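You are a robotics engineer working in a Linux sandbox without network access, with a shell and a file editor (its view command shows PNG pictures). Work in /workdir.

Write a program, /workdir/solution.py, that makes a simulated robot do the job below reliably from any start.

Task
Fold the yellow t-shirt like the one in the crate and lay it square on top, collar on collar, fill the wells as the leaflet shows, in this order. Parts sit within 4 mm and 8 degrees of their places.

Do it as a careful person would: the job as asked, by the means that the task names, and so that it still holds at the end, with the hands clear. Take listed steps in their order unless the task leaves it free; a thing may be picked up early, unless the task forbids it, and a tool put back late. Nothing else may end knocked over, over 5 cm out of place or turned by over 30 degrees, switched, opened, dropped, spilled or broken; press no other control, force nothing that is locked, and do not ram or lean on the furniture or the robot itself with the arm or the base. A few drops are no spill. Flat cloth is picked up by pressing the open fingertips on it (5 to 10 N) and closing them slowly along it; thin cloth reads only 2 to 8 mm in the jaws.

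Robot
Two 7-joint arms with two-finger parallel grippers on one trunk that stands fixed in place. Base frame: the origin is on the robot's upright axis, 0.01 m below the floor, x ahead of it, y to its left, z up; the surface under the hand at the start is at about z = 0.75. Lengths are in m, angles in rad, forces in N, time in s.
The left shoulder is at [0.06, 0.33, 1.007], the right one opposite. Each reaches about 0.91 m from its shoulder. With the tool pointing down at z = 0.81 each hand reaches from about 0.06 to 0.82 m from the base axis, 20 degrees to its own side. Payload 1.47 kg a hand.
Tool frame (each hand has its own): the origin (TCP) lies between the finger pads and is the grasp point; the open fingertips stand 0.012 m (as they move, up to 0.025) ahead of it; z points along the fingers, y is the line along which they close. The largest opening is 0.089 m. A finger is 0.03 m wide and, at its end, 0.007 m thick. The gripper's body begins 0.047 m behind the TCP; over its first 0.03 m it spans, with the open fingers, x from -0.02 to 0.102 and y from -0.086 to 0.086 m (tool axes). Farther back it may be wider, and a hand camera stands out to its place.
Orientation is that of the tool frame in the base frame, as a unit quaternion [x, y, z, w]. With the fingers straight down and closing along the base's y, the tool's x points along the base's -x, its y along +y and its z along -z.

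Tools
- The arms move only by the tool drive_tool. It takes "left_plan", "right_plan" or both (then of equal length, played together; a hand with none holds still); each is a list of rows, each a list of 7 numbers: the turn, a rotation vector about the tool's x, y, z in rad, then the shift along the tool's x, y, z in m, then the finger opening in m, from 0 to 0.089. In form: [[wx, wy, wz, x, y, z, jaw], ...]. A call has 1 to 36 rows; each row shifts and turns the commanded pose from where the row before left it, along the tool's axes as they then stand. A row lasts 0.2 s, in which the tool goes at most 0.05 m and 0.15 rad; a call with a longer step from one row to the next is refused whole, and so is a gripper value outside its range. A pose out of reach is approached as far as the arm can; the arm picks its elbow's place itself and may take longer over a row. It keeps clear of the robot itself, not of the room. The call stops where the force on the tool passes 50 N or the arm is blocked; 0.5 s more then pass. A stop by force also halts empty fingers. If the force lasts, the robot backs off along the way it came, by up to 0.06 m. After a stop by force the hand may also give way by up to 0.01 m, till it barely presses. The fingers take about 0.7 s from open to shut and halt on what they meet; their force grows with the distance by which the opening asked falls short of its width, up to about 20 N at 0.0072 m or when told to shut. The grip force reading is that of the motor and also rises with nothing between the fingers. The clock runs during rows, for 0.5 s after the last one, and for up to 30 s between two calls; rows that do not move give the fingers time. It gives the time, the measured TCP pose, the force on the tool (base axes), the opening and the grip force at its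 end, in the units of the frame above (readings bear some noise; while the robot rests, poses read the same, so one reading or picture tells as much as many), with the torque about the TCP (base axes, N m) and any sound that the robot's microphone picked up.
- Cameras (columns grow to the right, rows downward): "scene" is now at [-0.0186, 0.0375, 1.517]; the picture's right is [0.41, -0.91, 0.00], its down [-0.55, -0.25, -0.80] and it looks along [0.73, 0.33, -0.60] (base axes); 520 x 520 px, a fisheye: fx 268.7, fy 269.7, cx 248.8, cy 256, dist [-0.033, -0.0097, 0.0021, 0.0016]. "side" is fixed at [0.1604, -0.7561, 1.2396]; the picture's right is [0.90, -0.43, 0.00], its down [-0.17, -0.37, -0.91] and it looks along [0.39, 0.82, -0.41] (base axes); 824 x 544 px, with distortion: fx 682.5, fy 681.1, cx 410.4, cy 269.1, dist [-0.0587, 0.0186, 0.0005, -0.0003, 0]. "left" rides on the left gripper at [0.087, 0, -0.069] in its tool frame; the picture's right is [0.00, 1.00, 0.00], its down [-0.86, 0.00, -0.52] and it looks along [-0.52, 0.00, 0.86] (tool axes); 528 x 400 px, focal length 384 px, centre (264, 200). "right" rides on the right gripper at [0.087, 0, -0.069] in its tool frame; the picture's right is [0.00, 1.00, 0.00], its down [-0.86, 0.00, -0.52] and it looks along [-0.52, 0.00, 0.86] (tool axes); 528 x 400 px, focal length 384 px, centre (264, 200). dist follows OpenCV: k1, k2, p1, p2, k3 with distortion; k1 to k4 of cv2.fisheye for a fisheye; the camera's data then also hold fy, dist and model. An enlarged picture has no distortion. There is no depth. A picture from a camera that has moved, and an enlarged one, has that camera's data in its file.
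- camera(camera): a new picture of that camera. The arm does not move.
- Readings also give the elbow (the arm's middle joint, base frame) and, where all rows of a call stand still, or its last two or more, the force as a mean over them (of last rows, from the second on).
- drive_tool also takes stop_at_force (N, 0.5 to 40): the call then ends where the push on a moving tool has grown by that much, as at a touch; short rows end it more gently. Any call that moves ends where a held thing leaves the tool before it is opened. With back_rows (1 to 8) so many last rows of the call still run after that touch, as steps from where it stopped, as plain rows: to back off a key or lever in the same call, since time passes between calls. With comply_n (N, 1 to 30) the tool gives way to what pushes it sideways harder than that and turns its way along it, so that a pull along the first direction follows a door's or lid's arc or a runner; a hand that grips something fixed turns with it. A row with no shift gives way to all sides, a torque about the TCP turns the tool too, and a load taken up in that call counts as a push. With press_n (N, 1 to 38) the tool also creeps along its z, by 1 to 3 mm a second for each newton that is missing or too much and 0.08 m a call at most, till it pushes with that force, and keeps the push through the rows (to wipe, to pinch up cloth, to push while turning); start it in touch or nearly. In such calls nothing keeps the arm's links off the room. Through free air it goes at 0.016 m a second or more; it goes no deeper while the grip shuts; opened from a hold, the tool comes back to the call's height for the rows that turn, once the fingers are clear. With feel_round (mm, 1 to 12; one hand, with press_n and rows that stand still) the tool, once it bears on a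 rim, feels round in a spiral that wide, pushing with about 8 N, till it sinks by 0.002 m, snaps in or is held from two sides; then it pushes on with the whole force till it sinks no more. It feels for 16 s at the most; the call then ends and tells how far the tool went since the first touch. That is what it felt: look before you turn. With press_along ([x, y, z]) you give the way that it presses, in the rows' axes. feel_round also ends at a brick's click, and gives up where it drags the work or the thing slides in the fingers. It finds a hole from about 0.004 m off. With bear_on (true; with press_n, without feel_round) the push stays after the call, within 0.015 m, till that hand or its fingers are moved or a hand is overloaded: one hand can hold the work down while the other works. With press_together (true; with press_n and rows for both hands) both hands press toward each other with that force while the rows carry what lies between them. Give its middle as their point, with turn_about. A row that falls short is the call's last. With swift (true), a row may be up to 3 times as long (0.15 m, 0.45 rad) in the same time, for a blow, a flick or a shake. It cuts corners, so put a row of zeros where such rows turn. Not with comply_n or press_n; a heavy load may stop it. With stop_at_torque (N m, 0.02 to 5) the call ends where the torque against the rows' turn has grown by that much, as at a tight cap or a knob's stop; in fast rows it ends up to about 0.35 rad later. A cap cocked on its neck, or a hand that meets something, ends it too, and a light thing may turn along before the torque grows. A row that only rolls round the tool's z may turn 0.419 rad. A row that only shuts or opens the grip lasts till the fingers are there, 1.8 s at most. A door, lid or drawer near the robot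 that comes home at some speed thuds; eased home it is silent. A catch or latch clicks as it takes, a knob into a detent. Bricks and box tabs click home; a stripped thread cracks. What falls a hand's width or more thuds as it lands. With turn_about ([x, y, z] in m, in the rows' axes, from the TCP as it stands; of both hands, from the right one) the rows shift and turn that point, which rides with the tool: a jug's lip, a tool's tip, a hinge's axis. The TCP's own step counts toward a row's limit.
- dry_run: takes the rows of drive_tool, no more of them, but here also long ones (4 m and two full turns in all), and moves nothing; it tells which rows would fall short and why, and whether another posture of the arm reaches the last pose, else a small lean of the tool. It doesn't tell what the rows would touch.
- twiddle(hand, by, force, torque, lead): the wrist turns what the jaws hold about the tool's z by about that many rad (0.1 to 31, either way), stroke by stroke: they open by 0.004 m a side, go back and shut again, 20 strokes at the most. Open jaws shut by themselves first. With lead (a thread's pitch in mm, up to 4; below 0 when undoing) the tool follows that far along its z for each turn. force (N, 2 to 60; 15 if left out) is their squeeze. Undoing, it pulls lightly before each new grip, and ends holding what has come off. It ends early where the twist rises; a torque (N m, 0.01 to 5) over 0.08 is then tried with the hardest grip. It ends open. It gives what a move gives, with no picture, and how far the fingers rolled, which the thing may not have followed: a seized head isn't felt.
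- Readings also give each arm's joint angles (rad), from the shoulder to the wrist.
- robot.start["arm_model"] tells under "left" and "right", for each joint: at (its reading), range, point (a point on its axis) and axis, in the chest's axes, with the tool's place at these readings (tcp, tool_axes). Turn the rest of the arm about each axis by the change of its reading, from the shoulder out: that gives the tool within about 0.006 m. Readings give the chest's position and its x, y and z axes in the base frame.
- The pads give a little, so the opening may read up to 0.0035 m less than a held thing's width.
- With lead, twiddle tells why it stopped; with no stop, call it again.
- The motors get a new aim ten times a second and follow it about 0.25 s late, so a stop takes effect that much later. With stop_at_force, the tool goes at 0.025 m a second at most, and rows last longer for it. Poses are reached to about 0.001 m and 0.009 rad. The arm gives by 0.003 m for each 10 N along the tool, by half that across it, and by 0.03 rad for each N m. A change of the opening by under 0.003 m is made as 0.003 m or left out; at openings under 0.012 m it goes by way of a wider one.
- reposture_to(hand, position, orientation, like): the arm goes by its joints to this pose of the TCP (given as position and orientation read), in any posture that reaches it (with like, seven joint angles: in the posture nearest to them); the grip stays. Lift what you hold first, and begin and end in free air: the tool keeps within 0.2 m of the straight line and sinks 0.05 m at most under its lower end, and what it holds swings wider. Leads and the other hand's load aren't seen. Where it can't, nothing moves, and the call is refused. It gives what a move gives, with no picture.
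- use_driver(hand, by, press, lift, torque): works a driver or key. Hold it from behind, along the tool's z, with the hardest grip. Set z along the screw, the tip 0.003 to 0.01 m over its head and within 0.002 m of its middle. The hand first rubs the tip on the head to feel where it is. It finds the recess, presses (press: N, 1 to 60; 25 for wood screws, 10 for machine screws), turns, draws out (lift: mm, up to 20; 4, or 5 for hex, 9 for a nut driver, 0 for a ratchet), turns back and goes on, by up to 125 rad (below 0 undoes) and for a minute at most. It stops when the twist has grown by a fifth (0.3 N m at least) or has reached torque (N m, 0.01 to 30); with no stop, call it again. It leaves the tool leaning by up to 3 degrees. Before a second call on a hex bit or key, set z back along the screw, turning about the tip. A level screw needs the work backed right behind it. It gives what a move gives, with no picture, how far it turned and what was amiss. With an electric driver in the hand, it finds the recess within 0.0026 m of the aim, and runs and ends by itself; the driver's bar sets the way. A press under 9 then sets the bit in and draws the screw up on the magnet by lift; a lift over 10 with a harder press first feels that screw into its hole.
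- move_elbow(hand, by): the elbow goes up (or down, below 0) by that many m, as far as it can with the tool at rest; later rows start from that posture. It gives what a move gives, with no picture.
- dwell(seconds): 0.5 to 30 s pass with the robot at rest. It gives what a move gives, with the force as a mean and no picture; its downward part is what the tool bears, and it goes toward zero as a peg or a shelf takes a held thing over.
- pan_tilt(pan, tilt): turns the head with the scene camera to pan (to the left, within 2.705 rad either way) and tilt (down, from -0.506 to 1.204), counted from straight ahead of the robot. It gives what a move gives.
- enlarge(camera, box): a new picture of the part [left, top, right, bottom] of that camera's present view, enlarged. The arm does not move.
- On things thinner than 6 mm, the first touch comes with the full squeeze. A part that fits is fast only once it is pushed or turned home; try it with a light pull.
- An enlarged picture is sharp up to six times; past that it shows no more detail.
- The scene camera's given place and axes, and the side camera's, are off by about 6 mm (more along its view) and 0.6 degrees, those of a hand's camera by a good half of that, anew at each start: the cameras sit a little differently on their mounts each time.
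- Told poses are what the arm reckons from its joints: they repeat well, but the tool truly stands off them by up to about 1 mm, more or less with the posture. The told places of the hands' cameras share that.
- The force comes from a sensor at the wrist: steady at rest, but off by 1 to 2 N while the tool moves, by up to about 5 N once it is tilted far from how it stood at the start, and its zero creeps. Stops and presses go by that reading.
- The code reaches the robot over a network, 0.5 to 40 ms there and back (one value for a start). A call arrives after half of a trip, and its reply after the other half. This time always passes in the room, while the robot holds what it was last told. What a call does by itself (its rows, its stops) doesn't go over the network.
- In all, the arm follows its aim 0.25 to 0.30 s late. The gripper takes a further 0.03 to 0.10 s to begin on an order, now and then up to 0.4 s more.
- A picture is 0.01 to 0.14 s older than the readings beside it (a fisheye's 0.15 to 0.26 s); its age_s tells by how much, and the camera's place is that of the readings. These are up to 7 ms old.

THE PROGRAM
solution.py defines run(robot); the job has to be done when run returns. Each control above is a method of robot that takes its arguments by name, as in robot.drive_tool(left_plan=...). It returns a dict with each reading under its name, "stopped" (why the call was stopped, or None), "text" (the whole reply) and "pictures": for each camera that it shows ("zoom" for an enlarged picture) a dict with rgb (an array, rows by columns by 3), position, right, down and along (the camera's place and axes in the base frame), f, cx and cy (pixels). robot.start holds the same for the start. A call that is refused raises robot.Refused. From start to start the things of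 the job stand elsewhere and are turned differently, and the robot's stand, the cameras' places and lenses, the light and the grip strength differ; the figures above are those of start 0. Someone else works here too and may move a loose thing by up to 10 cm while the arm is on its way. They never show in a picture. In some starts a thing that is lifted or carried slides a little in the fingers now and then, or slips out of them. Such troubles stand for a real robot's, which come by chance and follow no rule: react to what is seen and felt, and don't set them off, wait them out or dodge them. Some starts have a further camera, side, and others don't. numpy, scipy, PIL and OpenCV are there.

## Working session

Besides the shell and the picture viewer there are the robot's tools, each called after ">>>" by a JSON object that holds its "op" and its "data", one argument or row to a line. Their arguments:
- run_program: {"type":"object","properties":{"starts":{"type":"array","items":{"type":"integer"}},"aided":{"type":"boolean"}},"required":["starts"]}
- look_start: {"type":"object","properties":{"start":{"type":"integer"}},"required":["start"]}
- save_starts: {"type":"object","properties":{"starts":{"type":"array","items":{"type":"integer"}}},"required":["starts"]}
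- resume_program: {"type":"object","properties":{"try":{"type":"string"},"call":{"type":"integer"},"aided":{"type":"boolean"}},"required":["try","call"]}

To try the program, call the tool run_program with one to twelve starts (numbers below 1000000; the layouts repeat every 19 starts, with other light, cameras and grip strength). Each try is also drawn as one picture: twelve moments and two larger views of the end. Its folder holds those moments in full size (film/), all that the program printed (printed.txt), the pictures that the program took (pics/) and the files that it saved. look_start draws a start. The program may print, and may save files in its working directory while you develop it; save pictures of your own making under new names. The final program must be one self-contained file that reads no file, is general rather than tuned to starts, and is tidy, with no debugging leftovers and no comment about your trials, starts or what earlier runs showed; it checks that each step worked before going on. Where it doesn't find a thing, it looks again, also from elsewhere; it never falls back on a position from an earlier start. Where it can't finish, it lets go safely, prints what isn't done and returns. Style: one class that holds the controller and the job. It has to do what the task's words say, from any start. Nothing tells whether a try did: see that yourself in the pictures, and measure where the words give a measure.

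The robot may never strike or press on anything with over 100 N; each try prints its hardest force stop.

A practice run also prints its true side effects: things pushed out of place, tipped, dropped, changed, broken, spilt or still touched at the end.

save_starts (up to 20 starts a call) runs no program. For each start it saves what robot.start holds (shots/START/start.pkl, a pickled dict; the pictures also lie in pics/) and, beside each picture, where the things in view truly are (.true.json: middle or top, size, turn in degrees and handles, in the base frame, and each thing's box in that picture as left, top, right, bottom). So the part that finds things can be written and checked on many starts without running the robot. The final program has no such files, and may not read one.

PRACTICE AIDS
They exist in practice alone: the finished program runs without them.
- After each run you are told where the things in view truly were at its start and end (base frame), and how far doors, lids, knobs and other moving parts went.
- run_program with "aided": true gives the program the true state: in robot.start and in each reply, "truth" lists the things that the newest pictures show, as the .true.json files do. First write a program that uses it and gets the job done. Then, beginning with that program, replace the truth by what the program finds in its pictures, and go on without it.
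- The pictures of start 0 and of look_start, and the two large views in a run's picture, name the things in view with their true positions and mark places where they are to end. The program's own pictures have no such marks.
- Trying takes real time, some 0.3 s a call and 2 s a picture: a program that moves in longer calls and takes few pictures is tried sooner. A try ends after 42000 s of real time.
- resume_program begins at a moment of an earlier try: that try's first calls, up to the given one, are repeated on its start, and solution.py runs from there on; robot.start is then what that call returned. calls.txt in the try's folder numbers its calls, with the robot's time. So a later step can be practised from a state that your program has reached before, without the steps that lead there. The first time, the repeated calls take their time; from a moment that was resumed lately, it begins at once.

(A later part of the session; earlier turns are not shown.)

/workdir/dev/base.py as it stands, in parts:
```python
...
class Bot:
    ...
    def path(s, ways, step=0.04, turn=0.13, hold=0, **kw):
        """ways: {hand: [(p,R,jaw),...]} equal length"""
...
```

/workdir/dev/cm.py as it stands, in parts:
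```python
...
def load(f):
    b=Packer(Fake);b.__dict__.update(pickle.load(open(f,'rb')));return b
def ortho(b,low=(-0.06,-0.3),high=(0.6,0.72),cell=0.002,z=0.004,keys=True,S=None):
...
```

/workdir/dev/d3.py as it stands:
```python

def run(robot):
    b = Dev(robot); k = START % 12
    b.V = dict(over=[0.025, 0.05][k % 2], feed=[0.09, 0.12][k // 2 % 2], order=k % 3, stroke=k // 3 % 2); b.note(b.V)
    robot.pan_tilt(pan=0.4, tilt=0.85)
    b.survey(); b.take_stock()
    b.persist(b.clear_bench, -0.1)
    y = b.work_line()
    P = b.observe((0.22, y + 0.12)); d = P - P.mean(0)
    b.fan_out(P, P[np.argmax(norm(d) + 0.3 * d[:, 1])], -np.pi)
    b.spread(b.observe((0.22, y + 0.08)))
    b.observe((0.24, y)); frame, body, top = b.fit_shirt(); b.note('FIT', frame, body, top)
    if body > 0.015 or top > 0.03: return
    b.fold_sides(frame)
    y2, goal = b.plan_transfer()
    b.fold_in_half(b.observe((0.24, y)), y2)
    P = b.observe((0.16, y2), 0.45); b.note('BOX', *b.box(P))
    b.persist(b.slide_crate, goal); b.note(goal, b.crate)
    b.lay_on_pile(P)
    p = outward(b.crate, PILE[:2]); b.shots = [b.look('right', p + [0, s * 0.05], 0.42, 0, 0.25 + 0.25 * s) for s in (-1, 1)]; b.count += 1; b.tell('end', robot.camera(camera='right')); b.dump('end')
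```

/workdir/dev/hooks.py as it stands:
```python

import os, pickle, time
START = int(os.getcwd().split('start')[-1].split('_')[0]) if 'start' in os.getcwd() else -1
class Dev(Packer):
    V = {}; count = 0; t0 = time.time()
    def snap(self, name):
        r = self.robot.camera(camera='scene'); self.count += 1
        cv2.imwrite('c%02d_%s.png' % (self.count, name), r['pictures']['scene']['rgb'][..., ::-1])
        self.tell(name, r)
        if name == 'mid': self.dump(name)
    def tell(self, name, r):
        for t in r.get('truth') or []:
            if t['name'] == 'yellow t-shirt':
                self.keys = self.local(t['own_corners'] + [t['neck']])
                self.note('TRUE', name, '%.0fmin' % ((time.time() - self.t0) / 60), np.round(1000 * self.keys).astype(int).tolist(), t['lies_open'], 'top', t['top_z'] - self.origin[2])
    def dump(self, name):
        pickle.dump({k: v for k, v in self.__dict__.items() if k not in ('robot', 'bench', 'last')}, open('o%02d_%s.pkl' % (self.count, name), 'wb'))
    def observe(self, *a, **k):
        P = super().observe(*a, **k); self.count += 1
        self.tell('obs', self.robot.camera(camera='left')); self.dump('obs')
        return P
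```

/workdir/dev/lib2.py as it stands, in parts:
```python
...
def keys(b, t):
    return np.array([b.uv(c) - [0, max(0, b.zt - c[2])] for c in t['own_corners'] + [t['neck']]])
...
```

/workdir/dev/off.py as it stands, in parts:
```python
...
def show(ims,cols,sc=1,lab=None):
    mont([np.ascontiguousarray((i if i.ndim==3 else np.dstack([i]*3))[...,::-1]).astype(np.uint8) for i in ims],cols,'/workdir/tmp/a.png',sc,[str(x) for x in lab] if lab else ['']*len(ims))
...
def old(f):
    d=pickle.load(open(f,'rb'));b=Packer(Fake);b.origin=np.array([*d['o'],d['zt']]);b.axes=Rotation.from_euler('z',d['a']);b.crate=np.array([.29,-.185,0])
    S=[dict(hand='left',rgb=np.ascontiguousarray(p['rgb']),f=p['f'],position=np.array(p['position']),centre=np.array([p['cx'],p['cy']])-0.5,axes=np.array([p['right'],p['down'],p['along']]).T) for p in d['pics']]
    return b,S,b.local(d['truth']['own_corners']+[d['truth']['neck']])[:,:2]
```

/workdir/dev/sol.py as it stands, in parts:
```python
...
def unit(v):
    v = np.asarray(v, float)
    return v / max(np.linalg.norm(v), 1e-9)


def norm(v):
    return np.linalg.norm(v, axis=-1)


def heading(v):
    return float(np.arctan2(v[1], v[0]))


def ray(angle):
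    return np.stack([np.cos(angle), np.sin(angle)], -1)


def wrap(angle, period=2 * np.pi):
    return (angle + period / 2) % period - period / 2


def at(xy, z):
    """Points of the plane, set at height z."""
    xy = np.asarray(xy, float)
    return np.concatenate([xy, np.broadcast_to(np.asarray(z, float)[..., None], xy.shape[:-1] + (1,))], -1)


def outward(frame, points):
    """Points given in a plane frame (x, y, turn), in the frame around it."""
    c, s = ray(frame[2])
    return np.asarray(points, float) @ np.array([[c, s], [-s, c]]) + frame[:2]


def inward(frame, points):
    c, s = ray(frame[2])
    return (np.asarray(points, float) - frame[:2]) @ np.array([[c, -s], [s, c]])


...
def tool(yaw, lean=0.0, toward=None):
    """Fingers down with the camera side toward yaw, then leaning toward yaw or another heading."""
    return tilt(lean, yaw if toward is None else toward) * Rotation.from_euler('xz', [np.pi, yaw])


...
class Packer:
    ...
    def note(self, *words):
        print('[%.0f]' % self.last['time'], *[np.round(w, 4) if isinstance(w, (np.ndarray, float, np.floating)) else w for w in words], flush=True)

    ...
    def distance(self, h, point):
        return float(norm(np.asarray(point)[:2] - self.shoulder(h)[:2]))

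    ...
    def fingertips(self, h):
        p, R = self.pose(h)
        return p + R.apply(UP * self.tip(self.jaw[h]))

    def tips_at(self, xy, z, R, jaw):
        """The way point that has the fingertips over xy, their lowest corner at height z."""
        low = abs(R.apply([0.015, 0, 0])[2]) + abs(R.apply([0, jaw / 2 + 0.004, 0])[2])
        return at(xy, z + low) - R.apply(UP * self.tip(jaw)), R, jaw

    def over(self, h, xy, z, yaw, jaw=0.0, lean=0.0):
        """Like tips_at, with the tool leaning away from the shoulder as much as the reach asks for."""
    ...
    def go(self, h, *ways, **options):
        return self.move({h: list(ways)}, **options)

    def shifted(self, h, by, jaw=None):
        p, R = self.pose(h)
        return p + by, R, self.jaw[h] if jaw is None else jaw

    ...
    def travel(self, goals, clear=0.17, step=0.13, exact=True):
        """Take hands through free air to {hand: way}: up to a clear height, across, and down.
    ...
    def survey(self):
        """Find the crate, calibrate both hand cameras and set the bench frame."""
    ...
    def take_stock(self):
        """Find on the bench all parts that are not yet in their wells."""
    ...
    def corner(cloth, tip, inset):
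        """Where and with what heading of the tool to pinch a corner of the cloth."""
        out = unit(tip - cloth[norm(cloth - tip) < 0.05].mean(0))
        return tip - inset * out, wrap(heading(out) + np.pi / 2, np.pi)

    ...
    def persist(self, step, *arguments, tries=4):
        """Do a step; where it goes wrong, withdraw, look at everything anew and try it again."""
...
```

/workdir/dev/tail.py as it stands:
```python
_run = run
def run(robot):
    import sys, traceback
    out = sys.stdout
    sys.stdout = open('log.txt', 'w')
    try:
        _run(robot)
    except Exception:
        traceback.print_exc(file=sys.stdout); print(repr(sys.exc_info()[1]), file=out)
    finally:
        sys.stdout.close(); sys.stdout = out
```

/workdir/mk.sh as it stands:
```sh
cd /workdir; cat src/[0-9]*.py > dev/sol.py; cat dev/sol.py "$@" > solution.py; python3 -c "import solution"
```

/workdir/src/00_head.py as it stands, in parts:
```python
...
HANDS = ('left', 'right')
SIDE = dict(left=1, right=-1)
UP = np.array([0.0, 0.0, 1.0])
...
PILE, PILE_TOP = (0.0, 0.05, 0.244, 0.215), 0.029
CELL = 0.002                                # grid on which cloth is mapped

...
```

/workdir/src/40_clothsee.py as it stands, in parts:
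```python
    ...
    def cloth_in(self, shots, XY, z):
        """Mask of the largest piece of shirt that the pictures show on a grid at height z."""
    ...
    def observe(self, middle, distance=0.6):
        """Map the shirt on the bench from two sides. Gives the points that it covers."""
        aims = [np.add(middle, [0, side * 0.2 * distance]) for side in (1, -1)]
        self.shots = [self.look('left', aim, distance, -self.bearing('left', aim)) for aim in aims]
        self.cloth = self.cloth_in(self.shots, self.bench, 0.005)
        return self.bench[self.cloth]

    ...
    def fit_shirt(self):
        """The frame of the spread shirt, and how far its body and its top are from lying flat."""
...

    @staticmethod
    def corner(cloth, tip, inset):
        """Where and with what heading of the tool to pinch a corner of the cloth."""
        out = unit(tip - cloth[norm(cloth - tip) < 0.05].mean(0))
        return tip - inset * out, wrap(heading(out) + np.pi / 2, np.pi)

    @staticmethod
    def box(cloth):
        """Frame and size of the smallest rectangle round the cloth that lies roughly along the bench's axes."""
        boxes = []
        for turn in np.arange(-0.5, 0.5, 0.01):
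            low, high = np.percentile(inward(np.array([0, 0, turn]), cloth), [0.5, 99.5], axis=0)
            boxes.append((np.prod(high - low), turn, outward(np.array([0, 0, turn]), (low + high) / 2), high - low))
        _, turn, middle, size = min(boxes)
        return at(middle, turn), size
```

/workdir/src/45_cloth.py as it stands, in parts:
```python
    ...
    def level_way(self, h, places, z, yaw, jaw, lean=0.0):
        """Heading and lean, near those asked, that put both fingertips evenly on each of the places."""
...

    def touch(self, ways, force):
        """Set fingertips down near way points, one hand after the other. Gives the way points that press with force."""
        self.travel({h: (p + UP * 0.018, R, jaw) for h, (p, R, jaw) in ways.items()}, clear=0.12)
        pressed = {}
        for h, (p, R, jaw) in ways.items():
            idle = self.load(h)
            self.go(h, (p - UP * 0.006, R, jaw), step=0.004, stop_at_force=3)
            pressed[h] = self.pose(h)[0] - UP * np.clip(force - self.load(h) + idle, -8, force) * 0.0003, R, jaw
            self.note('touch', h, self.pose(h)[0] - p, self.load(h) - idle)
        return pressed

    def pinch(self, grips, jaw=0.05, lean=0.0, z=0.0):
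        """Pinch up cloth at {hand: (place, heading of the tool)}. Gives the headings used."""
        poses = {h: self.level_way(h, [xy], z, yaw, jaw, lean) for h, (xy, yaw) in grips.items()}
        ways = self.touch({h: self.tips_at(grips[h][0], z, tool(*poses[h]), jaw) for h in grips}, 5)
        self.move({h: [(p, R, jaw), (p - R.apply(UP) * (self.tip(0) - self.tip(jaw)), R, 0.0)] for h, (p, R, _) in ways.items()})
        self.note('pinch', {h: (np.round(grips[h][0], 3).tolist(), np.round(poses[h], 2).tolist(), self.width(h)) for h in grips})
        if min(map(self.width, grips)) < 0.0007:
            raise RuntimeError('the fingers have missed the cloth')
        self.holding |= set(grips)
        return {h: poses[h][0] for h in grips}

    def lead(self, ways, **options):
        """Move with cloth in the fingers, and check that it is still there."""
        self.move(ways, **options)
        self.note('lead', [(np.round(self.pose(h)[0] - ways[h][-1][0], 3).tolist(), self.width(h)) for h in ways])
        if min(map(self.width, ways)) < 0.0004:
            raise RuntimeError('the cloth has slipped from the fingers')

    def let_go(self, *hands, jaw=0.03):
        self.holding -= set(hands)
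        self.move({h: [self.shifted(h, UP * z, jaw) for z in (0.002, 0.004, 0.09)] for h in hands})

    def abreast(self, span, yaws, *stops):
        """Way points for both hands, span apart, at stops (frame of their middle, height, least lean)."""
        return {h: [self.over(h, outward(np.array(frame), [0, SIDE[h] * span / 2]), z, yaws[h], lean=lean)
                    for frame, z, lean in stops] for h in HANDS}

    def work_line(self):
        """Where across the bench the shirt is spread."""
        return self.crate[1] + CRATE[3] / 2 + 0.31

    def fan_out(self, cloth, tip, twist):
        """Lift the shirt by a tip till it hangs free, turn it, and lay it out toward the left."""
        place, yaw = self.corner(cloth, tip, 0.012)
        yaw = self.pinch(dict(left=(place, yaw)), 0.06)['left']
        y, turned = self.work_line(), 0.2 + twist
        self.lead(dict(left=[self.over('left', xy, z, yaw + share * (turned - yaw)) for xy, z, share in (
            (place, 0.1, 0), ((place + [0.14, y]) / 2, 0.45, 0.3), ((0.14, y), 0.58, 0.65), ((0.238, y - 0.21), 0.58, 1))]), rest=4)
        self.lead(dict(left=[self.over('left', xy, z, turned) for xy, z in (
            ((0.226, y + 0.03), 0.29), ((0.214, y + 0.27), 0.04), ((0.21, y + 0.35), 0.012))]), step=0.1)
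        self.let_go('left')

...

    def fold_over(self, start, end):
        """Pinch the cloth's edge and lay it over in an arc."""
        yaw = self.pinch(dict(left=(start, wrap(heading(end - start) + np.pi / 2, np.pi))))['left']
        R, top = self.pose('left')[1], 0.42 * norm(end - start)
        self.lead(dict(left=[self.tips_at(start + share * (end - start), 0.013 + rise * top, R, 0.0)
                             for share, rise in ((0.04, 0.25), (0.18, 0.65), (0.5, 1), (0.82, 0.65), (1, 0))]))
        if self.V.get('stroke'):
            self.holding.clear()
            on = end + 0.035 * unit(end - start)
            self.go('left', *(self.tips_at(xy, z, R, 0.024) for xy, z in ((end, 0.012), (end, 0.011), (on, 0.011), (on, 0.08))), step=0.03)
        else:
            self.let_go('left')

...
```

View /workdir/tmp/a.png

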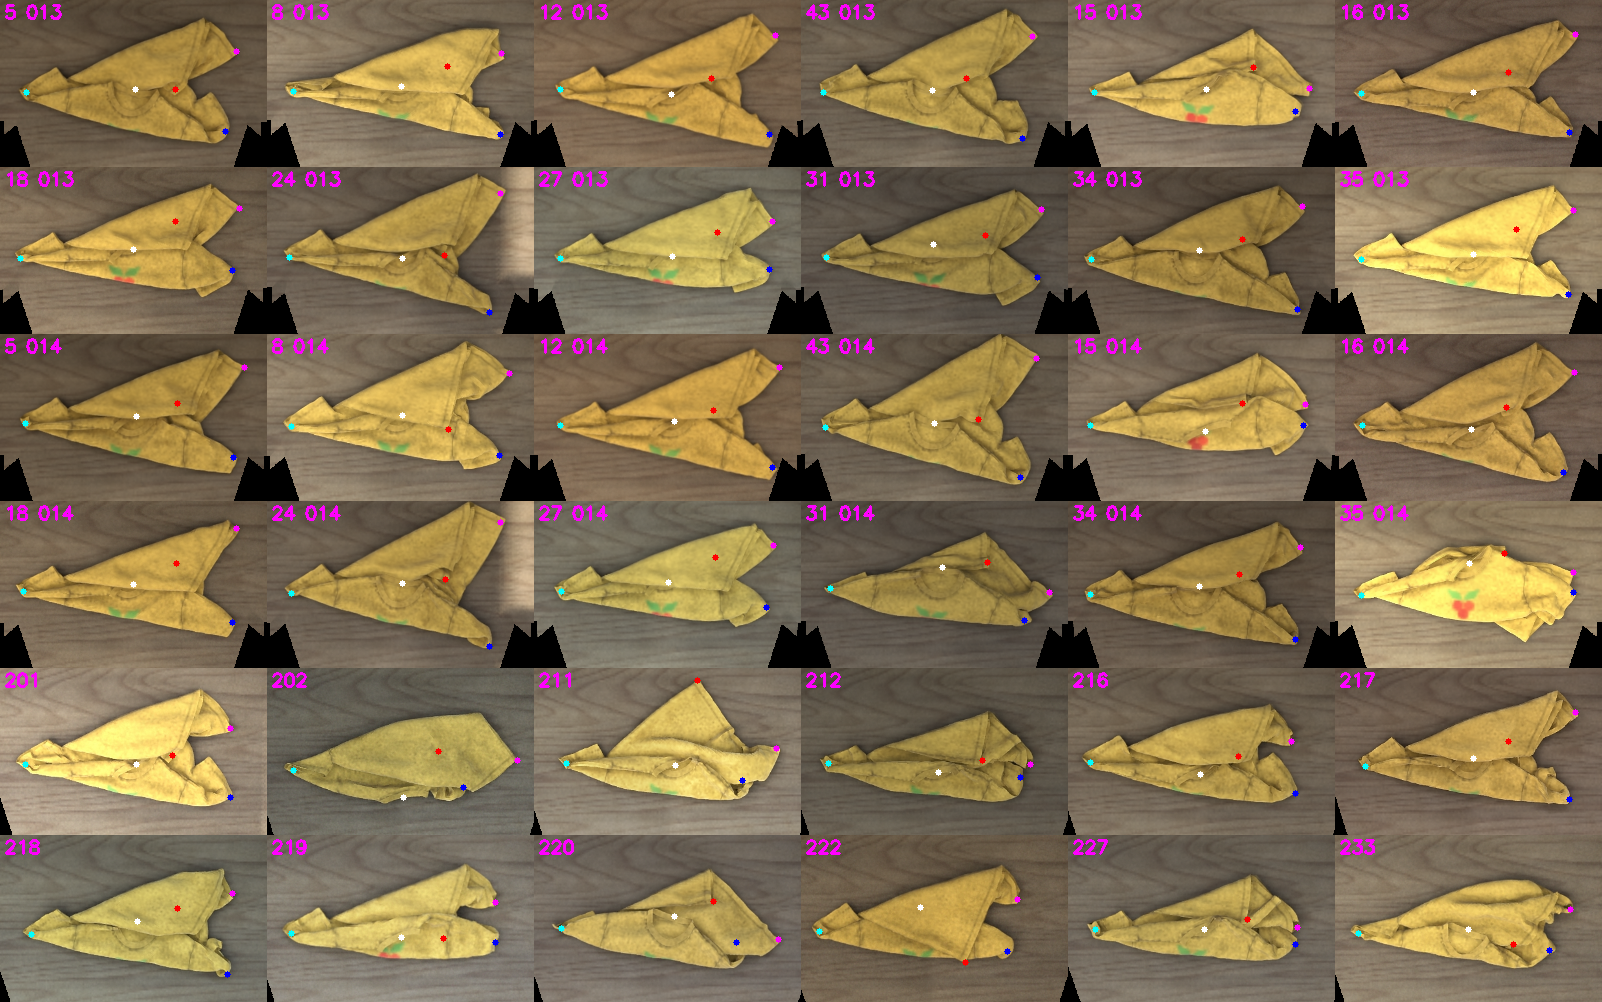

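```bash
cd /workdir && cut -c1-170 runs/014_start12/calls.txt | sed -n 1,16p; head -c 1500 runs/014_start12/log.txt; echo; awk '{print substr($0,1,170)}' runs/022_start202/calls.txt | sed -n 80,100p; sed -n 22,50p dev/base.py; sed -n 74,81p dev/base.py
```

```text
1 0.1 s camera
2 3.2 s reposture_to
3 6.3 s reposture_to
4 7.6 s pan_tilt
5 10.8 s drive_tool
6 12.1 s drive_tool
7 13.6 s drive_tool
8 19.7 s drive_tool
9 19.7 s camera
10 23.0 s drive_tool
11 24.4 s drive_tool
12 26.7 s drive_tool
13 28.0 s drive_tool
14 28.1 s camera
15 29.4 s drive_tool
16 29.4 s camera
[1|0.0] {'centre': [0.618, 0.437, 0.761], 'top_z': 0.815, 'own_corners': [[0.559, 0.428, 0.74], [0.597, 0.467, 0.737], [0.619, 0.402, 0.736], [0.654, 0.578, 0.742]], 'lies_open': 0.2, 'neck': [0.667, 0.463, 0.737]}
[3|3.2] right [-0.744, -0.813, 0.431, 2.34, 0.44, 1.299, -0.459]
[5|6.3] left [-0.59, -0.576, 0.396, 2.199, 0.379, 0.967, -0.33]
[6|7.6] nips {'left': (array([0.541, 0.191]), array([-0.32,  0.  ]))}
[26|12.1] left [0.6495, 0.5686, 0.7653] F [-0.5, 0.0, 2.6] w 0.0597 1.2
[46|13.6] left [0.6488, 0.5692, 0.767] F [0.0, -0.2, 0.1] w 0.0019 27.7
[141|23.0] left [0.668, 0.6838, 0.7739] F [0.0, -0.1, -0.1] w 0.0019 27.6
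[157|31.9] {'centre': [0.695, 0.385, 0.746], 'top_z': 0.775, 'own_corners': [[0.715, 0.318, 0.741], [0.819, 0.159, 0.737], [0.579, 0.177, 0.752], [0.679, 0.684, 0.75]], 'lies_open': 0.45, 'neck': [0.689, 0.412, 0.757]}
[158|31.9] nips {'left': array([0.64803339, 0.22273016]), 'right': array([0.15798346, 0.12251418])} {'left': np.float64(0.09139697827256477), 'right': np.float64(-0.06431678605011348)}
[206|41.0] left [0.6801, 0.6757, 0.7642] F [0.0, 0.0, 1.3] w 0.0498 0.7
[206|41.0] right [0.5792, 0.1838, 0.7639] F [-0.3, 0.4, 0.6] w 0.0498 0.4
[233|42.6] left [0.6802, 0.675, 0.765] F [0.0, -1.4, 1.2] w 0.0027 27.5
[233|42.6] right [0.5785, 0.1851, 0.7655] F [0.2, 1.7, 2.0] w 0.0042 27.5
[277|45.5] err [array([ 0.001, -0.001, -0.001]), array([ 0.001,  0.002, -0.002])] [[-0.1, -0.3, -0.1], [-0.8, 0.6, -0.3]] [0.0027, 0.0034]
[312|48.3] err [array([ 0.001, -0
80 110.8 s drive_tool
81 111.6 s drive_tool
82 111.6 s camera
83 112.6 s drive_tool
84 113.4 s drive_tool
85 113.4 s camera
86 113.5 s camera
87 115.1 s drive_tool
88 116.7 s drive_tool
89 118.2 s drive_tool
90 124.4 s drive_tool
91 127.7 s drive_tool
92 129.9 s drive_tool
93 131.8 s drive_tool
94 132.6 s drive_tool
95 132.6 s camera
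96 134.5 s drive_tool
97 136.1 s drive_tool
98 136.1 s camera
99 136.2 s camera
100 138.5 s drive_tool
    def path(s, ways, step=0.04, turn=0.13, hold=0, **kw):
        """ways: {hand: [(p,R,jaw),...]} equal length"""
        cur = {h: s.pose(h) for h in ways}; rows = {h: [] for h in ways}
        n = len(next(iter(ways.values())))
        steps = step if isinstance(step, (list, tuple)) else [step] * n
        for i in range(n):
            tg = {}; k = 1
            for h in ways:
                p, R, j = (list(ways[h][i]) + [None, None])[:3]
                p = cur[h][0] if p is None else np.array(p, float); R = cur[h][1] if R is None else R
                j = s.jaw[h] if j is None else j
                tg[h] = p, R, j
                k = max(k, int(np.ceil(np.linalg.norm(p - cur[h][0]) / steps[i] - 1e-9)), int(np.ceil((cur[h][1].inv() * R).magnitude() / turn)))
            for h in ways:
                p0, R0 = cur[h]; p, R, j = tg[h]; w = (R0.inv() * R).as_rotvec() / k
                for m in range(k):
                    Rm = R0 * Rot.from_rotvec(w * m)
                    rows[h].append([*map(float, w), *map(float, Rm.inv().apply((p - p0) / k)), float(s.jaw[h] + (j - s.jaw[h]) * (m + 1) / k)])
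                cur[h] = p, R; s.jaw[h] = j
        for h in ways:
            rows[h] += [[0] * 6 + [s.jaw[h]]] * hold
            for r in rows[h]: r[6] = min(0.089, max(0.0, r[6]))
        N = len(rows[h])
        for a in range(0, N, 36):
            s.last = s.r.drive_tool(**{h + '_plan': rows[h][a:a + 36] for h in ways}, **kw)
            if s.last['stopped']:
                s.log('STOP', s.last['stopped'][:90]) if 'asked' not in s.last['stopped'] else 0; break
        return s.last
    def go(s, h, p=None, R=None, j=None, **kw):
    def wrist_d(s, h, p, R):
        z = R.apply([0, 0, 1]); v = np.array(p) - 0.247 * z - SH[h]
        a = v @ z
        return float(np.hypot(a, np.linalg.norm(v - a * z) - 0.076))
    def reach(s, h, p, yaw, lean=0.0):
        while lean < 1.6 and s.wrist_d(h, p, tool(yaw, lean, s.az(h, p))) > 0.62: lean += 0.03
        return tool(yaw, lean, s.az(h, p))
    def top(s, h, xy, z=1.3, yaw=0.0):
```

```bash
cd /workdir && sed -n 13p dev/e12.py; for s in 5 8 43 15 18 24 31 34; do echo $s; grep -e ' right \[' -e STOP runs/014_start$s/log.txt | tail -n 3 | cut -c1-110; done
cat > tmp/v.py <<'E'
import sys;sys.path.insert(0,'/workdir/dev')
from cm import *
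ims=[];lab=[]
for d in sorted(glob.glob('runs/022_*'))[:12]:
    b=load(d+'/o01_obs.pkl');P=b.bench[b.cloth];e=P-P.mean(0);tip=P[np.argmax(norm(e)+0.3*e[:,1])];g,yaw=b.corner(P,tip,0.012)
    S1=b.keys[3,:2];u=unit(S1-P.mean(0));F=at(S1,heading(u));print(inward(F,tip),inward(F,g),yaw-heading(u)+np.pi/2)
    b.keys=np.array([at(tip,0),at(g,0),b.keys[2],b.keys[3]])
    ims.append(ortho(b,S1-[0.09,0.12],S1+[0.06,0.03],0.0006)[:250,:250]);lab.append(d[-3:])
show(ims[:6],6,1,lab)
E
python tmp/v.py
```

```text
    vh = 0.375
5
[514|78.3] right [0.4641, 0.2065, 0.8954] F [0.2, -0.1, 0.1] w 0.0847 0.0
[524|79.1] right [0.4639, 0.2066, 0.8955] F [0.0, -0.1, 0.1] w 0.0847 0.1
[542|80.9] right [0.3363, 0.2156, 0.8952] F [0.5, 0.0, -0.1] w 0.0847 0.1
8
[496|79.2] right [0.4216, 0.0563, 1.0097] F [-0.1, -0.2, 0.2] w 0.0842 0.0
[503|80.0] right [0.4216, 0.0563, 1.0097] F [-0.1, -0.2, 0.2] w 0.0842 0.1
[549|85.3] STOP stopped in row 2 (left hand): the held thing left the tool; the commanded pose is now the 
43
[567|83.0] right [0.426, 0.2143, 0.7606] F [-0.1, -0.6, 2.0] w 0.0851 0.5
[586|84.6] right [0.4245, 0.2135, 0.7608] F [0.0, 0.0, 2.4] w 0.0855 0.2
[602|86.1] right [0.3373, 0.2085, 0.7595] F [-0.2, -0.2, 0.0] w 0.0851 0.0
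15
[532|85.0] right [0.4915, 0.328, 0.7884] F [-0.3, -0.1, 0.4] w 0.0851 0.0
[539|85.7] right [0.4915, 0.3276, 0.788] F [-0.2, -0.1, 0.4] w 0.0851 0.0
[547|86.6] right [0.4904, 0.3268, 0.7886] F [0.0, -0.4, 0.5] w 0.0851 0.0
18
[517|82.6] STOP stopped in row 4 (right hand): the force on the tool passed its limit at 59 N (the reading
[517|82.6] right [0.5509, 0.2085, 0.9089] F [-1.4, -5.0, -1.1] w 0.0844 0.0
[527|83.6] right [0.5474, 0.2117, 0.9104] F [-1.7, -16.9, 0.2] w 0.0823 0.1
24
[484|73.5] right [0.498, 0.2047, 0.8966] F [0.2, -0.7, 0.3] w 0.0845 0.1
[493|74.3] right [0.4981, 0.2047, 0.8968] F [0.2, -0.7, 0.3] w 0.0845 0.0
[526|77.2] right [0.4271, 0.2109, 0.8958] F [-0.1, -0.2, 0.7] w 0.0845 0.0
31
[533|81.0] right [0.5195, 0.3423, 0.8308] F [0.6, -0.5, -0.5] w 0.0853 0.2
[540|81.8] right [0.5184, 0.3417, 0.8305] F [0.6, -0.4, -0.9] w 0.0853 0.0
[547|82.6] right [0.5173, 0.3404, 0.8311] F [0.9, -0.6, -0.7] w 0.0853 0.1
34
[479|76.8] right [0.5175, 0.3172, 0.8346] F [0.1, 0.3, 0.2] w 0.0851 0.0
[486|77.6] right [0.517, 0.3157, 0.8343] F [0.1, 0.4, 0.2] w 0.0851 0.1
[491|78.3] right [0.5147, 0.3151, 0.8343] F [0.3, 0.3, 0.3] w 0.0851 0.0
[0.0039 0.0081] [-0.0081  0.0085] -0.037167119904360835
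[0.0029 0.0097] [-0.0091  0.0099] -0.018523413207692796
[0.0021 0.0149] [-0.0098  0.0132] 0.1461430559403598
[0.0038 0.0131] [-0.0082  0.0122] 0.07935362163969706
[0.0055 0.0097] [-0.0065  0.0097] 0.0012156040681614577
[0.0041 0.0111] [-0.0079  0.0102] 0.07321522715317785
[0.0026 0.0166] [-0.0093  0.0148] 0.15360327431656318
[0.0038 0.0086] [-0.0082  0.0093] -0.06235893390506453
[0.0037 0.0151] [-0.0082  0.0137] 0.11263105693696729
[0.0036 0.0128] [-0.0083  0.0118] 0.08465984684777084
[0.0034 0.0143] [-0.0085  0.0131] 0.10142502069486303
[0.0023 0.0058] [-0.0096  0.0075] -0.14076595555453775
```

View /workdir/tmp/a.png

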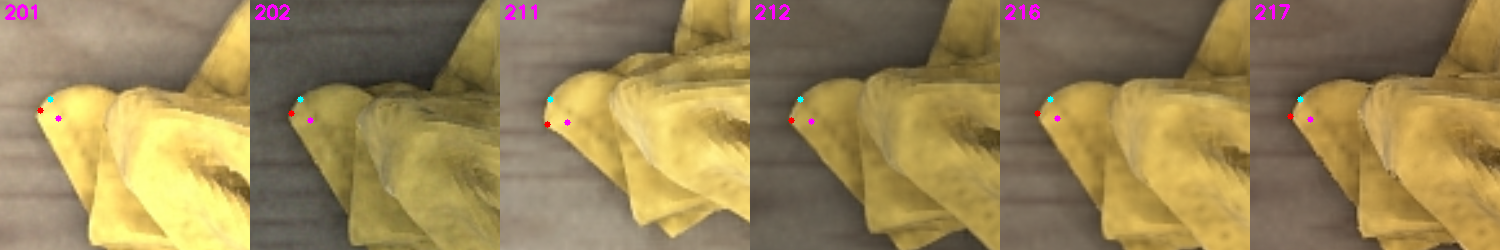

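```bash
cd /workdir
python - <<'E'
import re
s=open('/workdir/src/45_cloth.py').read()
a=s.index('    def fan_out');b=s.index('    def fold_over')
new='''    def fan_out(self, place, yaw, twist):
        """Lift the shirt by a tip till it hangs free, turn it, and lay it out toward the left."""
        yaw = self.pinch(dict(left=(place, yaw)), 0.06)['left']
        y, turned = self.work_line(), 0.2 + twist
        self.lead(dict(left=[self.over('left', xy, z, yaw + share * (turned - yaw)) for xy, z, share in (
            (place, 0.1, 0), ((place + [0.14, y]) / 2, 0.45, 0.3), ((0.1, y + 0.04), 0.58, 0.65), ((0.238, y - 0.21), 0.58, 1))]), rest=4)
        self.lead(dict(left=[self.over('left', xy, z, turned) for xy, z in (
            ((0.226, y + 0.03), 0.29), ((0.214, y + 0.27), 0.04), ((0.21, y + 0.35), 0.012))]), step=0.1)
        self.let_go('left')

    def spread(self, grips):
        """Take the shirt by both cuffs, stretch it, and lay it out toward the robot as far as the bench's edge."""
        yaws, y, square = self.pinch(grips), self.work_line(), dict(left=0.0, right=0.0)
        (left, _), (right, _) = (grips[h] for h in HANDS)
        ways = self.abreast(min(0.44, norm(left - right)), yaws, (at((left + right) / 2, heading(left - right) - np.pi / 2), 0.1, 0))
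        self.lead({h: ways[h] + high for h, high in self.abreast(0.43, square, ((0.2, y, 0), 0.43, 0)).items()})
        self.lead(self.abreast(0.53, square, ((0.2, y, 0), 0.43, 0)), stop_at_force=3)
        span = norm(self.fingertips('left') - self.fingertips('right')) - 0.015
        self.note('span', span)
        y -= np.clip(2 * (self.distance('right', (0.35, y - span / 2)) - 0.85), 0, 0.08)
        end = self.V.get('end', 0.03)
        self.lead(self.abreast(span, square, ((end + 0.35, y, 0), 0.4, 0)), rest=3)
        self.lead(self.abreast(span, square, *(((end + x, y, 0), z, lean) for x, z, lean in (
            (0.34, 0.36, 0), (0.165, 0.18, 0.4), (0.035, 0.05, 0.4), (0, 0.012, 0.3)))))
        self.let_go(*HANDS)

    def open_flap(self, frame):
        """Hold the shirt down near its hem, brush its turned-back top over the bench's edge, and draw it in."""
        place, goal = outward(frame, [-0.09, 0]), np.array([HEM - 0.09, frame[1]])
        kind = self.V.get('flap', 0)
        if kind == 2:
            g = outward(frame, [-0.315, 0.075])
            yaw = self.pinch(dict(left=(g, 1.57)), 0.035, force=2)['left']
            self.lead(dict(left=[self.over('left', (g[0] - d, g[1]), z, yaw) for d, z in ((0.02, 0.045), (0.06, 0.055), (0.11, 0.02))]))
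            self.let_go('left')
        R = tool(*self.level_way('left', [place, goal], 0.0, 0.0, 0.085))
        p, R, jaw = self.touch(dict(left=self.tips_at(place, 0.0, R, 0.085)), 7)['left']
        self.go('left', (p, R, jaw))
        self.holding.add('left')
        if kind != 2:
            S, w = (tool(0.4, 0.95), 0.085) if kind == 1 else (tool(1.0, 0.9), 0.0)
            aside = self.tips_at((0.03, frame[1] - 0.25), 0.13, S, w)
            self.travel(dict(right=aside), clear=0.12, exact=False)
            for x, y in {0: ((-0.305, 0.06), (-0.305, -0.06)), 1: ((-0.31, 0),), 3: ((-0.24, 0.07), (-0.24, -0.07))}[kind]:
                start = outward(frame, [x, y])
                q = self.touch(dict(right=self.tips_at(start, 0.0, S, w)), 2, clear=0.06)['right'][0]
                self.go('right', (q, S, w), (q - [start[0] + 0.05, 0, 0], S, w), step=0.025)
                self.snap('brush')
            self.go('right', self.shifted('right', UP * 0.05), aside)
        self.holding.clear()
        self.go('left', (p + at(goal - place, 0.0), R, jaw), step=0.015, rest=1)
        self.go('left', self.shifted('left', UP * 0.08))

    def unfold(self):
        """Bring the shirt to lie flat on its face, with its collar toward the robot. Gives its frame."""
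        y = self.work_line()
        cloth, twist, spread = self.observe((0.22, y + 0.12)), -np.pi, False
        for _ in range(self.V.get('rounds', 10)):
            frame, body, top = self.fit_shirt()
            self.note('FIT', frame, body, top)
            if body < 0.02:
                if frame[0] < HEM - 0.05:
                    self.open_flap(frame)
                    cloth = self.observe((0.24, y))
                    frame, body, top = self.fit_shirt()
                    self.note('FIT', frame, body, top)
                if body < 0.015 and top < 0.03:
                    return frame
                grips = {h: self.corner(cloth, cloth[np.argmax(SIDE[h] * inward(frame, cloth)[:, 1])], 0.008) for h in HANDS}
            elif spread:
                yaw = self.pinch(dict(left=self.corner(cloth, cloth[np.argmax(cloth @ [1, -0.3])], 0.008)))['left']
                cuff = np.array([0.24, y - 0.2])
                self.lead(dict(left=[self.over('left', xy, z, yaw) for xy, z in ((self.fingertips('left')[:2], 0.04), (cuff, 0.04), (cuff, 0.012))]))
                self.let_go('left')
                cloth = self.observe((0.22, y))
                tips = dict(left=cloth[cloth[:, 1].argmax()], right=cloth[np.argmin(norm(cloth - cuff - [0.02, -0.02]))])
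                grips = {h: self.corner(cloth, tips[h], 0.008) for h in HANDS}
            else:
                self.fan_out(*self.loose_end(cloth), twist)
                twist = 0.0
                grips = self.fan_tips(self.observe((0.22, y + 0.08)))
            self.spread(grips)
            spread = not spread
            cloth = self.observe((0.2, y))
        raise RuntimeError('the shirt does not come to lie flat')

'''
s=s[:a]+new+s[b:]
s=s.replace("def touch(self, ways, force):","def touch(self, ways, force, clear=0.12):").replace("in ways.items()}, clear=0.12)","in ways.items()}, clear)")
s=s.replace("def pinch(self, grips, jaw=0.05, lean=0.0, z=0.0):","def pinch(self, grips, jaw=0.05, lean=0.0, z=0.0, force=5):").replace("for h in grips}, 5)","for h in grips}, force)")
open('/workdir/src/45_cloth.py','w').write(s)
s=open('/workdir/src/40_clothsee.py').read()
s=s.replace('''    @staticmethod
    def box(''','''    @staticmethod
    def loose_end(cloth):
        """Where and how to pinch the end that sticks farthest out of a heap."""
        out = cloth - cloth.mean(0)
        tip = cloth[np.argmax(norm(out) + 0.3 * out[:, 1])]
        lobe = norm(cloth - tip) < 0.06
        way = unit(out[lobe & (norm(out) > norm(out[lobe]).max() - 0.024)].mean(0))
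        return cloth.mean(0) + way * ((out[lobe] @ way).max() - 0.014), wrap(heading(way) + np.pi / 2, np.pi)

    def fan_tips(self, cloth):
        """Where and how to pinch the apex of the fanned shirt and the end of its nearest long lobe."""
        apex = cloth[cloth[:, 1].argmax()]
        away, angle = norm(cloth - apex), np.arctan2(cloth[:, 0] - apex[0], apex[1] - cloth[:, 1])
        nearest = angle[away > min(0.495, away.max() - 0.035)].min()
        cuff = cloth[np.argmax(away * (angle < nearest + 0.07))]
        return dict(left=self.corner(cloth, apex, 0.008), right=self.corner(cloth, cuff, 0.008))

    @staticmethod
    def box(''')
open('/workdir/src/40_clothsee.py','w').write(s)
s=open('/workdir/src/00_head.py').read()
s=s.replace("CELL = 0.002 ","HEM = 0.475                                 # depth on the bench at which the spread shirt has its hem\nCELL = 0.002 ")
open('/workdir/src/00_head.py','w').write(s)
s=open('/workdir/dev/d3.py').read()
a=s.index("    b.V =");b=s.index("    b.fold_sides")
s=s[:a]+'''    b.V = dict(flap=k % 4, end=0.05 if k % 4 == 2 else 0.025, order=k % 3, stroke=k // 3 % 2, rounds=3); b.note(b.V)
    robot.pan_tilt(pan=0.4, tilt=0.85)
    b.survey(); b.take_stock()
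    b.persist(b.clear_bench, -0.1)
    y = b.work_line()
    frame = b.unfold()
'''+s[b:]
open('/workdir/dev/d3.py','w').write(s)
E
cat > tmp/v.py <<'E'
import sys;sys.path.insert(0,'/workdir/dev')
from cm import *
for d in sorted(glob.glob('runs/022_*'))[:12]:
    b=load(d+'/o01_obs.pkl');P=b.bench[b.cloth];g,yaw=b.loose_end(P)
    S1=b.keys[3,:2];u=unit(S1-P.mean(0));F=at(S1,heading(u));print(inward(F,g),yaw-heading(u)+np.pi/2,b.fit_shirt())
for s in [5, 8, 12, 43, 15, 16, 18, 24, 27, 31, 34, 35]:
    for n in ('s2','s4'):
        b,S,K=old(f'runs/014_start{s}/{n}.pkl');b.cloth=b.cloth_in(S,b.bench,0.005);print(s,n,b.fit_shirt(),K[:2].mean(0))
E
python tmp/v.py; sh mk.sh dev/hooks.py dev/d3.py dev/tail.py
python - <<'E'
bad={1,4,6}
used=set();out=[]
for k in range(12):
    for s in range(240,700):
        if s%12==k and s%19 not in bad and s%19 not in used: used.add(s%19);out.append(s);break
print(out,[s%19 for s in out])
E
```

```text
[-0.0102  0.0086] 0.06661294142105367 (array([0.3274, 0.4809, 0.1459]), np.float32(0.104166), np.float32(0.25285852))
[-0.0111  0.0098] 0.07646000618684146 (array([0.235 , 0.423 , 0.0021]), np.float32(0.10608128), np.float32(0.13471006))
[-0.0115  0.0092] 0.07142201452331376 (array([ 0.2027,  0.3927, -0.5424]), np.float32(0.07930961), np.float32(0.2298511))
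[-0.01    0.0098] 0.07562018562631923 (array([0.329 , 0.5104, 0.3857]), np.float32(0.1039232), np.float32(0.25033674))
[-0.0085  0.0091] 0.0690857239810252 (array([0.3415, 0.4736, 0.2047]), np.float32(0.1023975), np.float32(0.25292212))
[-0.0097  0.0073] 0.05577738315676983 (array([0.3191, 0.4776, 0.2818]), np.float32(0.10150952), np.float32(0.25117964))
[-0.011   0.0106] 0.08276298104058766 (array([ 0.2816,  0.4751, -0.4236]), np.float32(0.08894839), np.float32(0.23009542))
[-0.0104  0.0102] 0.07834959788373963 (array([0.2635, 0.3922, 0.0022]), np.float32(0.10659283), np.float32(0.16812877))
[-0.0095  0.01  ] 0.07711532975755264 (array([0.3269, 0.4827, 0.0859]), np.float32(0.10638917), np.float32(0.23560645))
[-0.0102  0.009 ] 0.06847057592596428 (array([0.3145, 0.4574, 0.2597]), np.float32(0.10610771), np.float32(0.24689713))
[-0.0103  0.0105] 0.0816743027838931 (array([ 0.321 ,  0.427 , -0.3271]), np.float32(0.08857003), np.float32(0.23913155))
[240, 241, 242, 243, 244, 245, 246, 247, 296, 249, 250, 275] [12, 13, 14, 15, 16, 17, 18, 0, 11, 2, 3, 9]Traceback (most recent call last):
  File "/workdir/tmp/v.py", line 5, in <module>
    S1=b.keys[3,:2];u=unit(S1-P.mean(0));F=at(S1,heading(u));print(inward(F,g),yaw-heading(u)+np.pi/2,b.fit_shirt())
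                                                                                                      ~~~~~~~~~~~^^
  File "/workdir/dev/sol.py", line 826, in fit_shirt
    return frame, np.percentile(off[body], 95), np.percentile(off[~body & (outward(frame, edge)[:, 0] > -0.01)], 90)
                                                ~~~~~~~~~~~~~^^^^^^^^^^^^^^^^^^^^^^^^^^^^^^^^^^^^^^^^^^^^^^^^^^^^^^^
    return _quantile_unchecked(
        a, q, axis, out, overwrite_input, method, keepdims, weights)
    return _ureduce(a,
                    func=_quantile_ureduce_func,
    ...<5 lines>...
                    overwrite_input=overwrite_input,
                    method=method)
    r = func(a, **kwargs)
    result = _quantile(arr,
                       quantiles=q,
    ...<2 lines>...
                       out=out,
                       weights=wgt)
    slices_having_nans = np.isnan(arr[-1, ...])
                                  ~~~^^^^^^^^^
IndexError: index -1 is out of bounds for axis 0 with size 0
```

```bash
cd /workdir && python - <<'E'
s=open('/workdir/src/40_clothsee.py').read()
s=s.replace("np.percentile(off[~body & (outward(frame, edge)[:, 0] > -0.01)], 90)","np.percentile(off[~body], 90)")
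s=s.replace("way = unit(out[lobe & (norm(out) > norm(out[lobe]).max() - 0.024)].mean(0))","way = ray(heading(out[lobe & (norm(out) > norm(out[lobe]).max() - 0.024)].mean(0)) - 0.06)")
s=s.replace(".max() - 0.014), wrap",".max() - 0.013), wrap")
open('/workdir/src/40_clothsee.py','w').write(s)
E
python tmp/v.py | cut -c1-150; sh mk.sh dev/hooks.py dev/d3.py dev/tail.py
```

```text
[-0.0091  0.0009] 0.006612941421053176 (array([0.3274, 0.4809, 0.1459]), np.float32(0.104166), np.float32(0.24520539))
[-0.01    0.0021] 0.01646000618684096 (array([0.235 , 0.423 , 0.0021]), np.float32(0.10608128), np.float32(0.18838118))
[-0.0108  0.0015] 0.01142201452331415 (array([ 0.2027,  0.3927, -0.5424]), np.float32(0.07930961), np.float32(0.22286633))
[-0.0091  0.002 ] 0.015620185626319616 (array([0.329 , 0.5104, 0.3857]), np.float32(0.1039232), np.float32(0.2448161))
[-0.0074  0.0012] 0.009085723981024696 (array([0.3415, 0.4736, 0.2047]), np.float32(0.1023975), np.float32(0.2449938))
[-0.009  -0.0006] -0.004222616843230664 (array([0.3191, 0.4776, 0.2818]), np.float32(0.10150952), np.float32(0.24391901))
[-0.0101  0.0029] 0.02276298104058716 (array([ 0.2816,  0.4751, -0.4236]), np.float32(0.08894839), np.float32(0.22837652))
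[-0.0091  0.0024] 0.01834959788374002 (array([0.2635, 0.3922, 0.0022]), np.float32(0.10659283), np.float32(0.20741786))
[-0.0082  0.0022] 0.017115329757553033 (array([0.3269, 0.4827, 0.0859]), np.float32(0.10638917), np.float32(0.251676))
[-0.0092  0.0011] 0.008470575925963786 (array([0.3145, 0.4574, 0.2597]), np.float32(0.10610771), np.float32(0.23549657))
[-0.0094  0.0028] 0.021674302783893484 (array([ 0.321 ,  0.427 , -0.3271]), np.float32(0.08857003), np.float32(0.23777749))
[-0.0106  0.0027] 0.020509873882035734 (array([0.2127, 0.5133, 0.0498]), np.float32(0.10625749), np.float32(0.17888938))
5 s2 (array([ 0.358 ,  0.3211, -0.0391]), np.float32(0.007367274), np.float32(0.022000002)) [0.348  0.3207]
5 s4 (array([ 0.4798,  0.3205, -0.0391]), np.float32(0.00596051), np.float32(0.09124486)) [0.4702 0.3208]
8 s2 (array([0.3739, 0.3426, 0.0123]), np.float32(0.00736875), np.float32(0.023668693)) [0.3648 0.3414]
8 s4 (array([0.4927, 0.3401, 0.0183]), np.float32(0.0070542064), np.float32(0.07961306)) [0.4809 0.3399]
12 s2 (array([ 0.3624,  0.3076, -0.0408]), np.float32(0.0063656247), np.float32(0.022000002)) [0.358  0.3085]
12 s4 (array([ 0.4742,  0.3062, -0.0547]), np.float32(0.00878834), np.float32(0.056263726)) [0.467  0.3075]
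43 s2 (array([ 0.3603,  0.3119, -0.0108]), np.float32(0.006496875), np.float32(0.022000002)) [0.3478 0.3162]
43 s4 (array([ 0.4988,  0.3115, -0.022 ]), np.float32(0.007803445), np.float32(0.02508994)) [0.4815 0.3162]
15 s2 (array([ 0.3683,  0.3162, -0.0456]), np.float32(0.0053687496), np.float32(0.022000002)) [0.3603 0.3264]
15 s4 (array([ 0.4858,  0.3162, -0.0484]), np.float32(0.0097103985), np.float32(0.08256717)) [0.4754 0.3259]
16 s2 (array([ 0.3772,  0.3173, -0.0159]), np.float32(0.012496598), np.float32(0.022000002)) [0.3639 0.3175]
16 s4 (array([ 0.4815,  0.3199, -0.0285]), np.float32(0.009928308), np.float32(0.012566837)) [0.4726 0.3158]
18 s2 (array([ 0.3579,  0.3253, -0.0249]), np.float32(0.004975033), np.float32(0.022000002)) [0.3487 0.3256]
18 s4 (array([ 0.4611,  0.3012, -0.0464]), np.float32(0.0068406234), np.float32(0.09606875)) [0.4478 0.3006]
24 s2 (array([0.3755, 0.3385, 0.0163]), np.float32(0.010175821), np.float32(0.024202196)) [0.3522 0.343 ]
24 s4 (array([0.5014, 0.3375, 0.0153]), np.float32(0.010978691), np.float32(0.08293007)) [0.4767 0.3399]
27 s2 (array([ 0.3695,  0.3274, -0.0248]), np.float32(0.0061144354), np.float32(0.023034694)) [0.362  0.3323]
27 s4 (array([ 0.4862,  0.3289, -0.0143]), np.float32(0.005781248), np.float32(0.085775)) [0.476  0.3328]
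31 s2 (array([ 0.3685,  0.3119, -0.0002]), np.float32(0.005166244), np.float32(0.022000002)) [0.364 0.312]
31 s4 (array([ 0.4784,  0.313 , -0.006 ]), np.float32(0.0054231244), np.float32(0.0810875)) [0.473 0.313]
34 s2 (array([ 0.371 ,  0.3268, -0.0188]), np.float32(0.010000001), np.float32(0.022000002)) [0.3682 0.3196]
34 s4 (array([ 0.4844,  0.3274, -0.015 ]), np.float32(0.006309375), np.float32(0.07662459)) [0.4817 0.3182]
35 s2 (array([ 0.3559,  0.3312, -0.015 ]), np.float32(0.01025), np.float32(0.022000002)) [0.3481 0.3339]
35 s4 (array([ 0.4784,  0.3338, -0.0015]), np.float32(0.00693125), np.float32(0.092663154)) [0.4673 0.3379]
```

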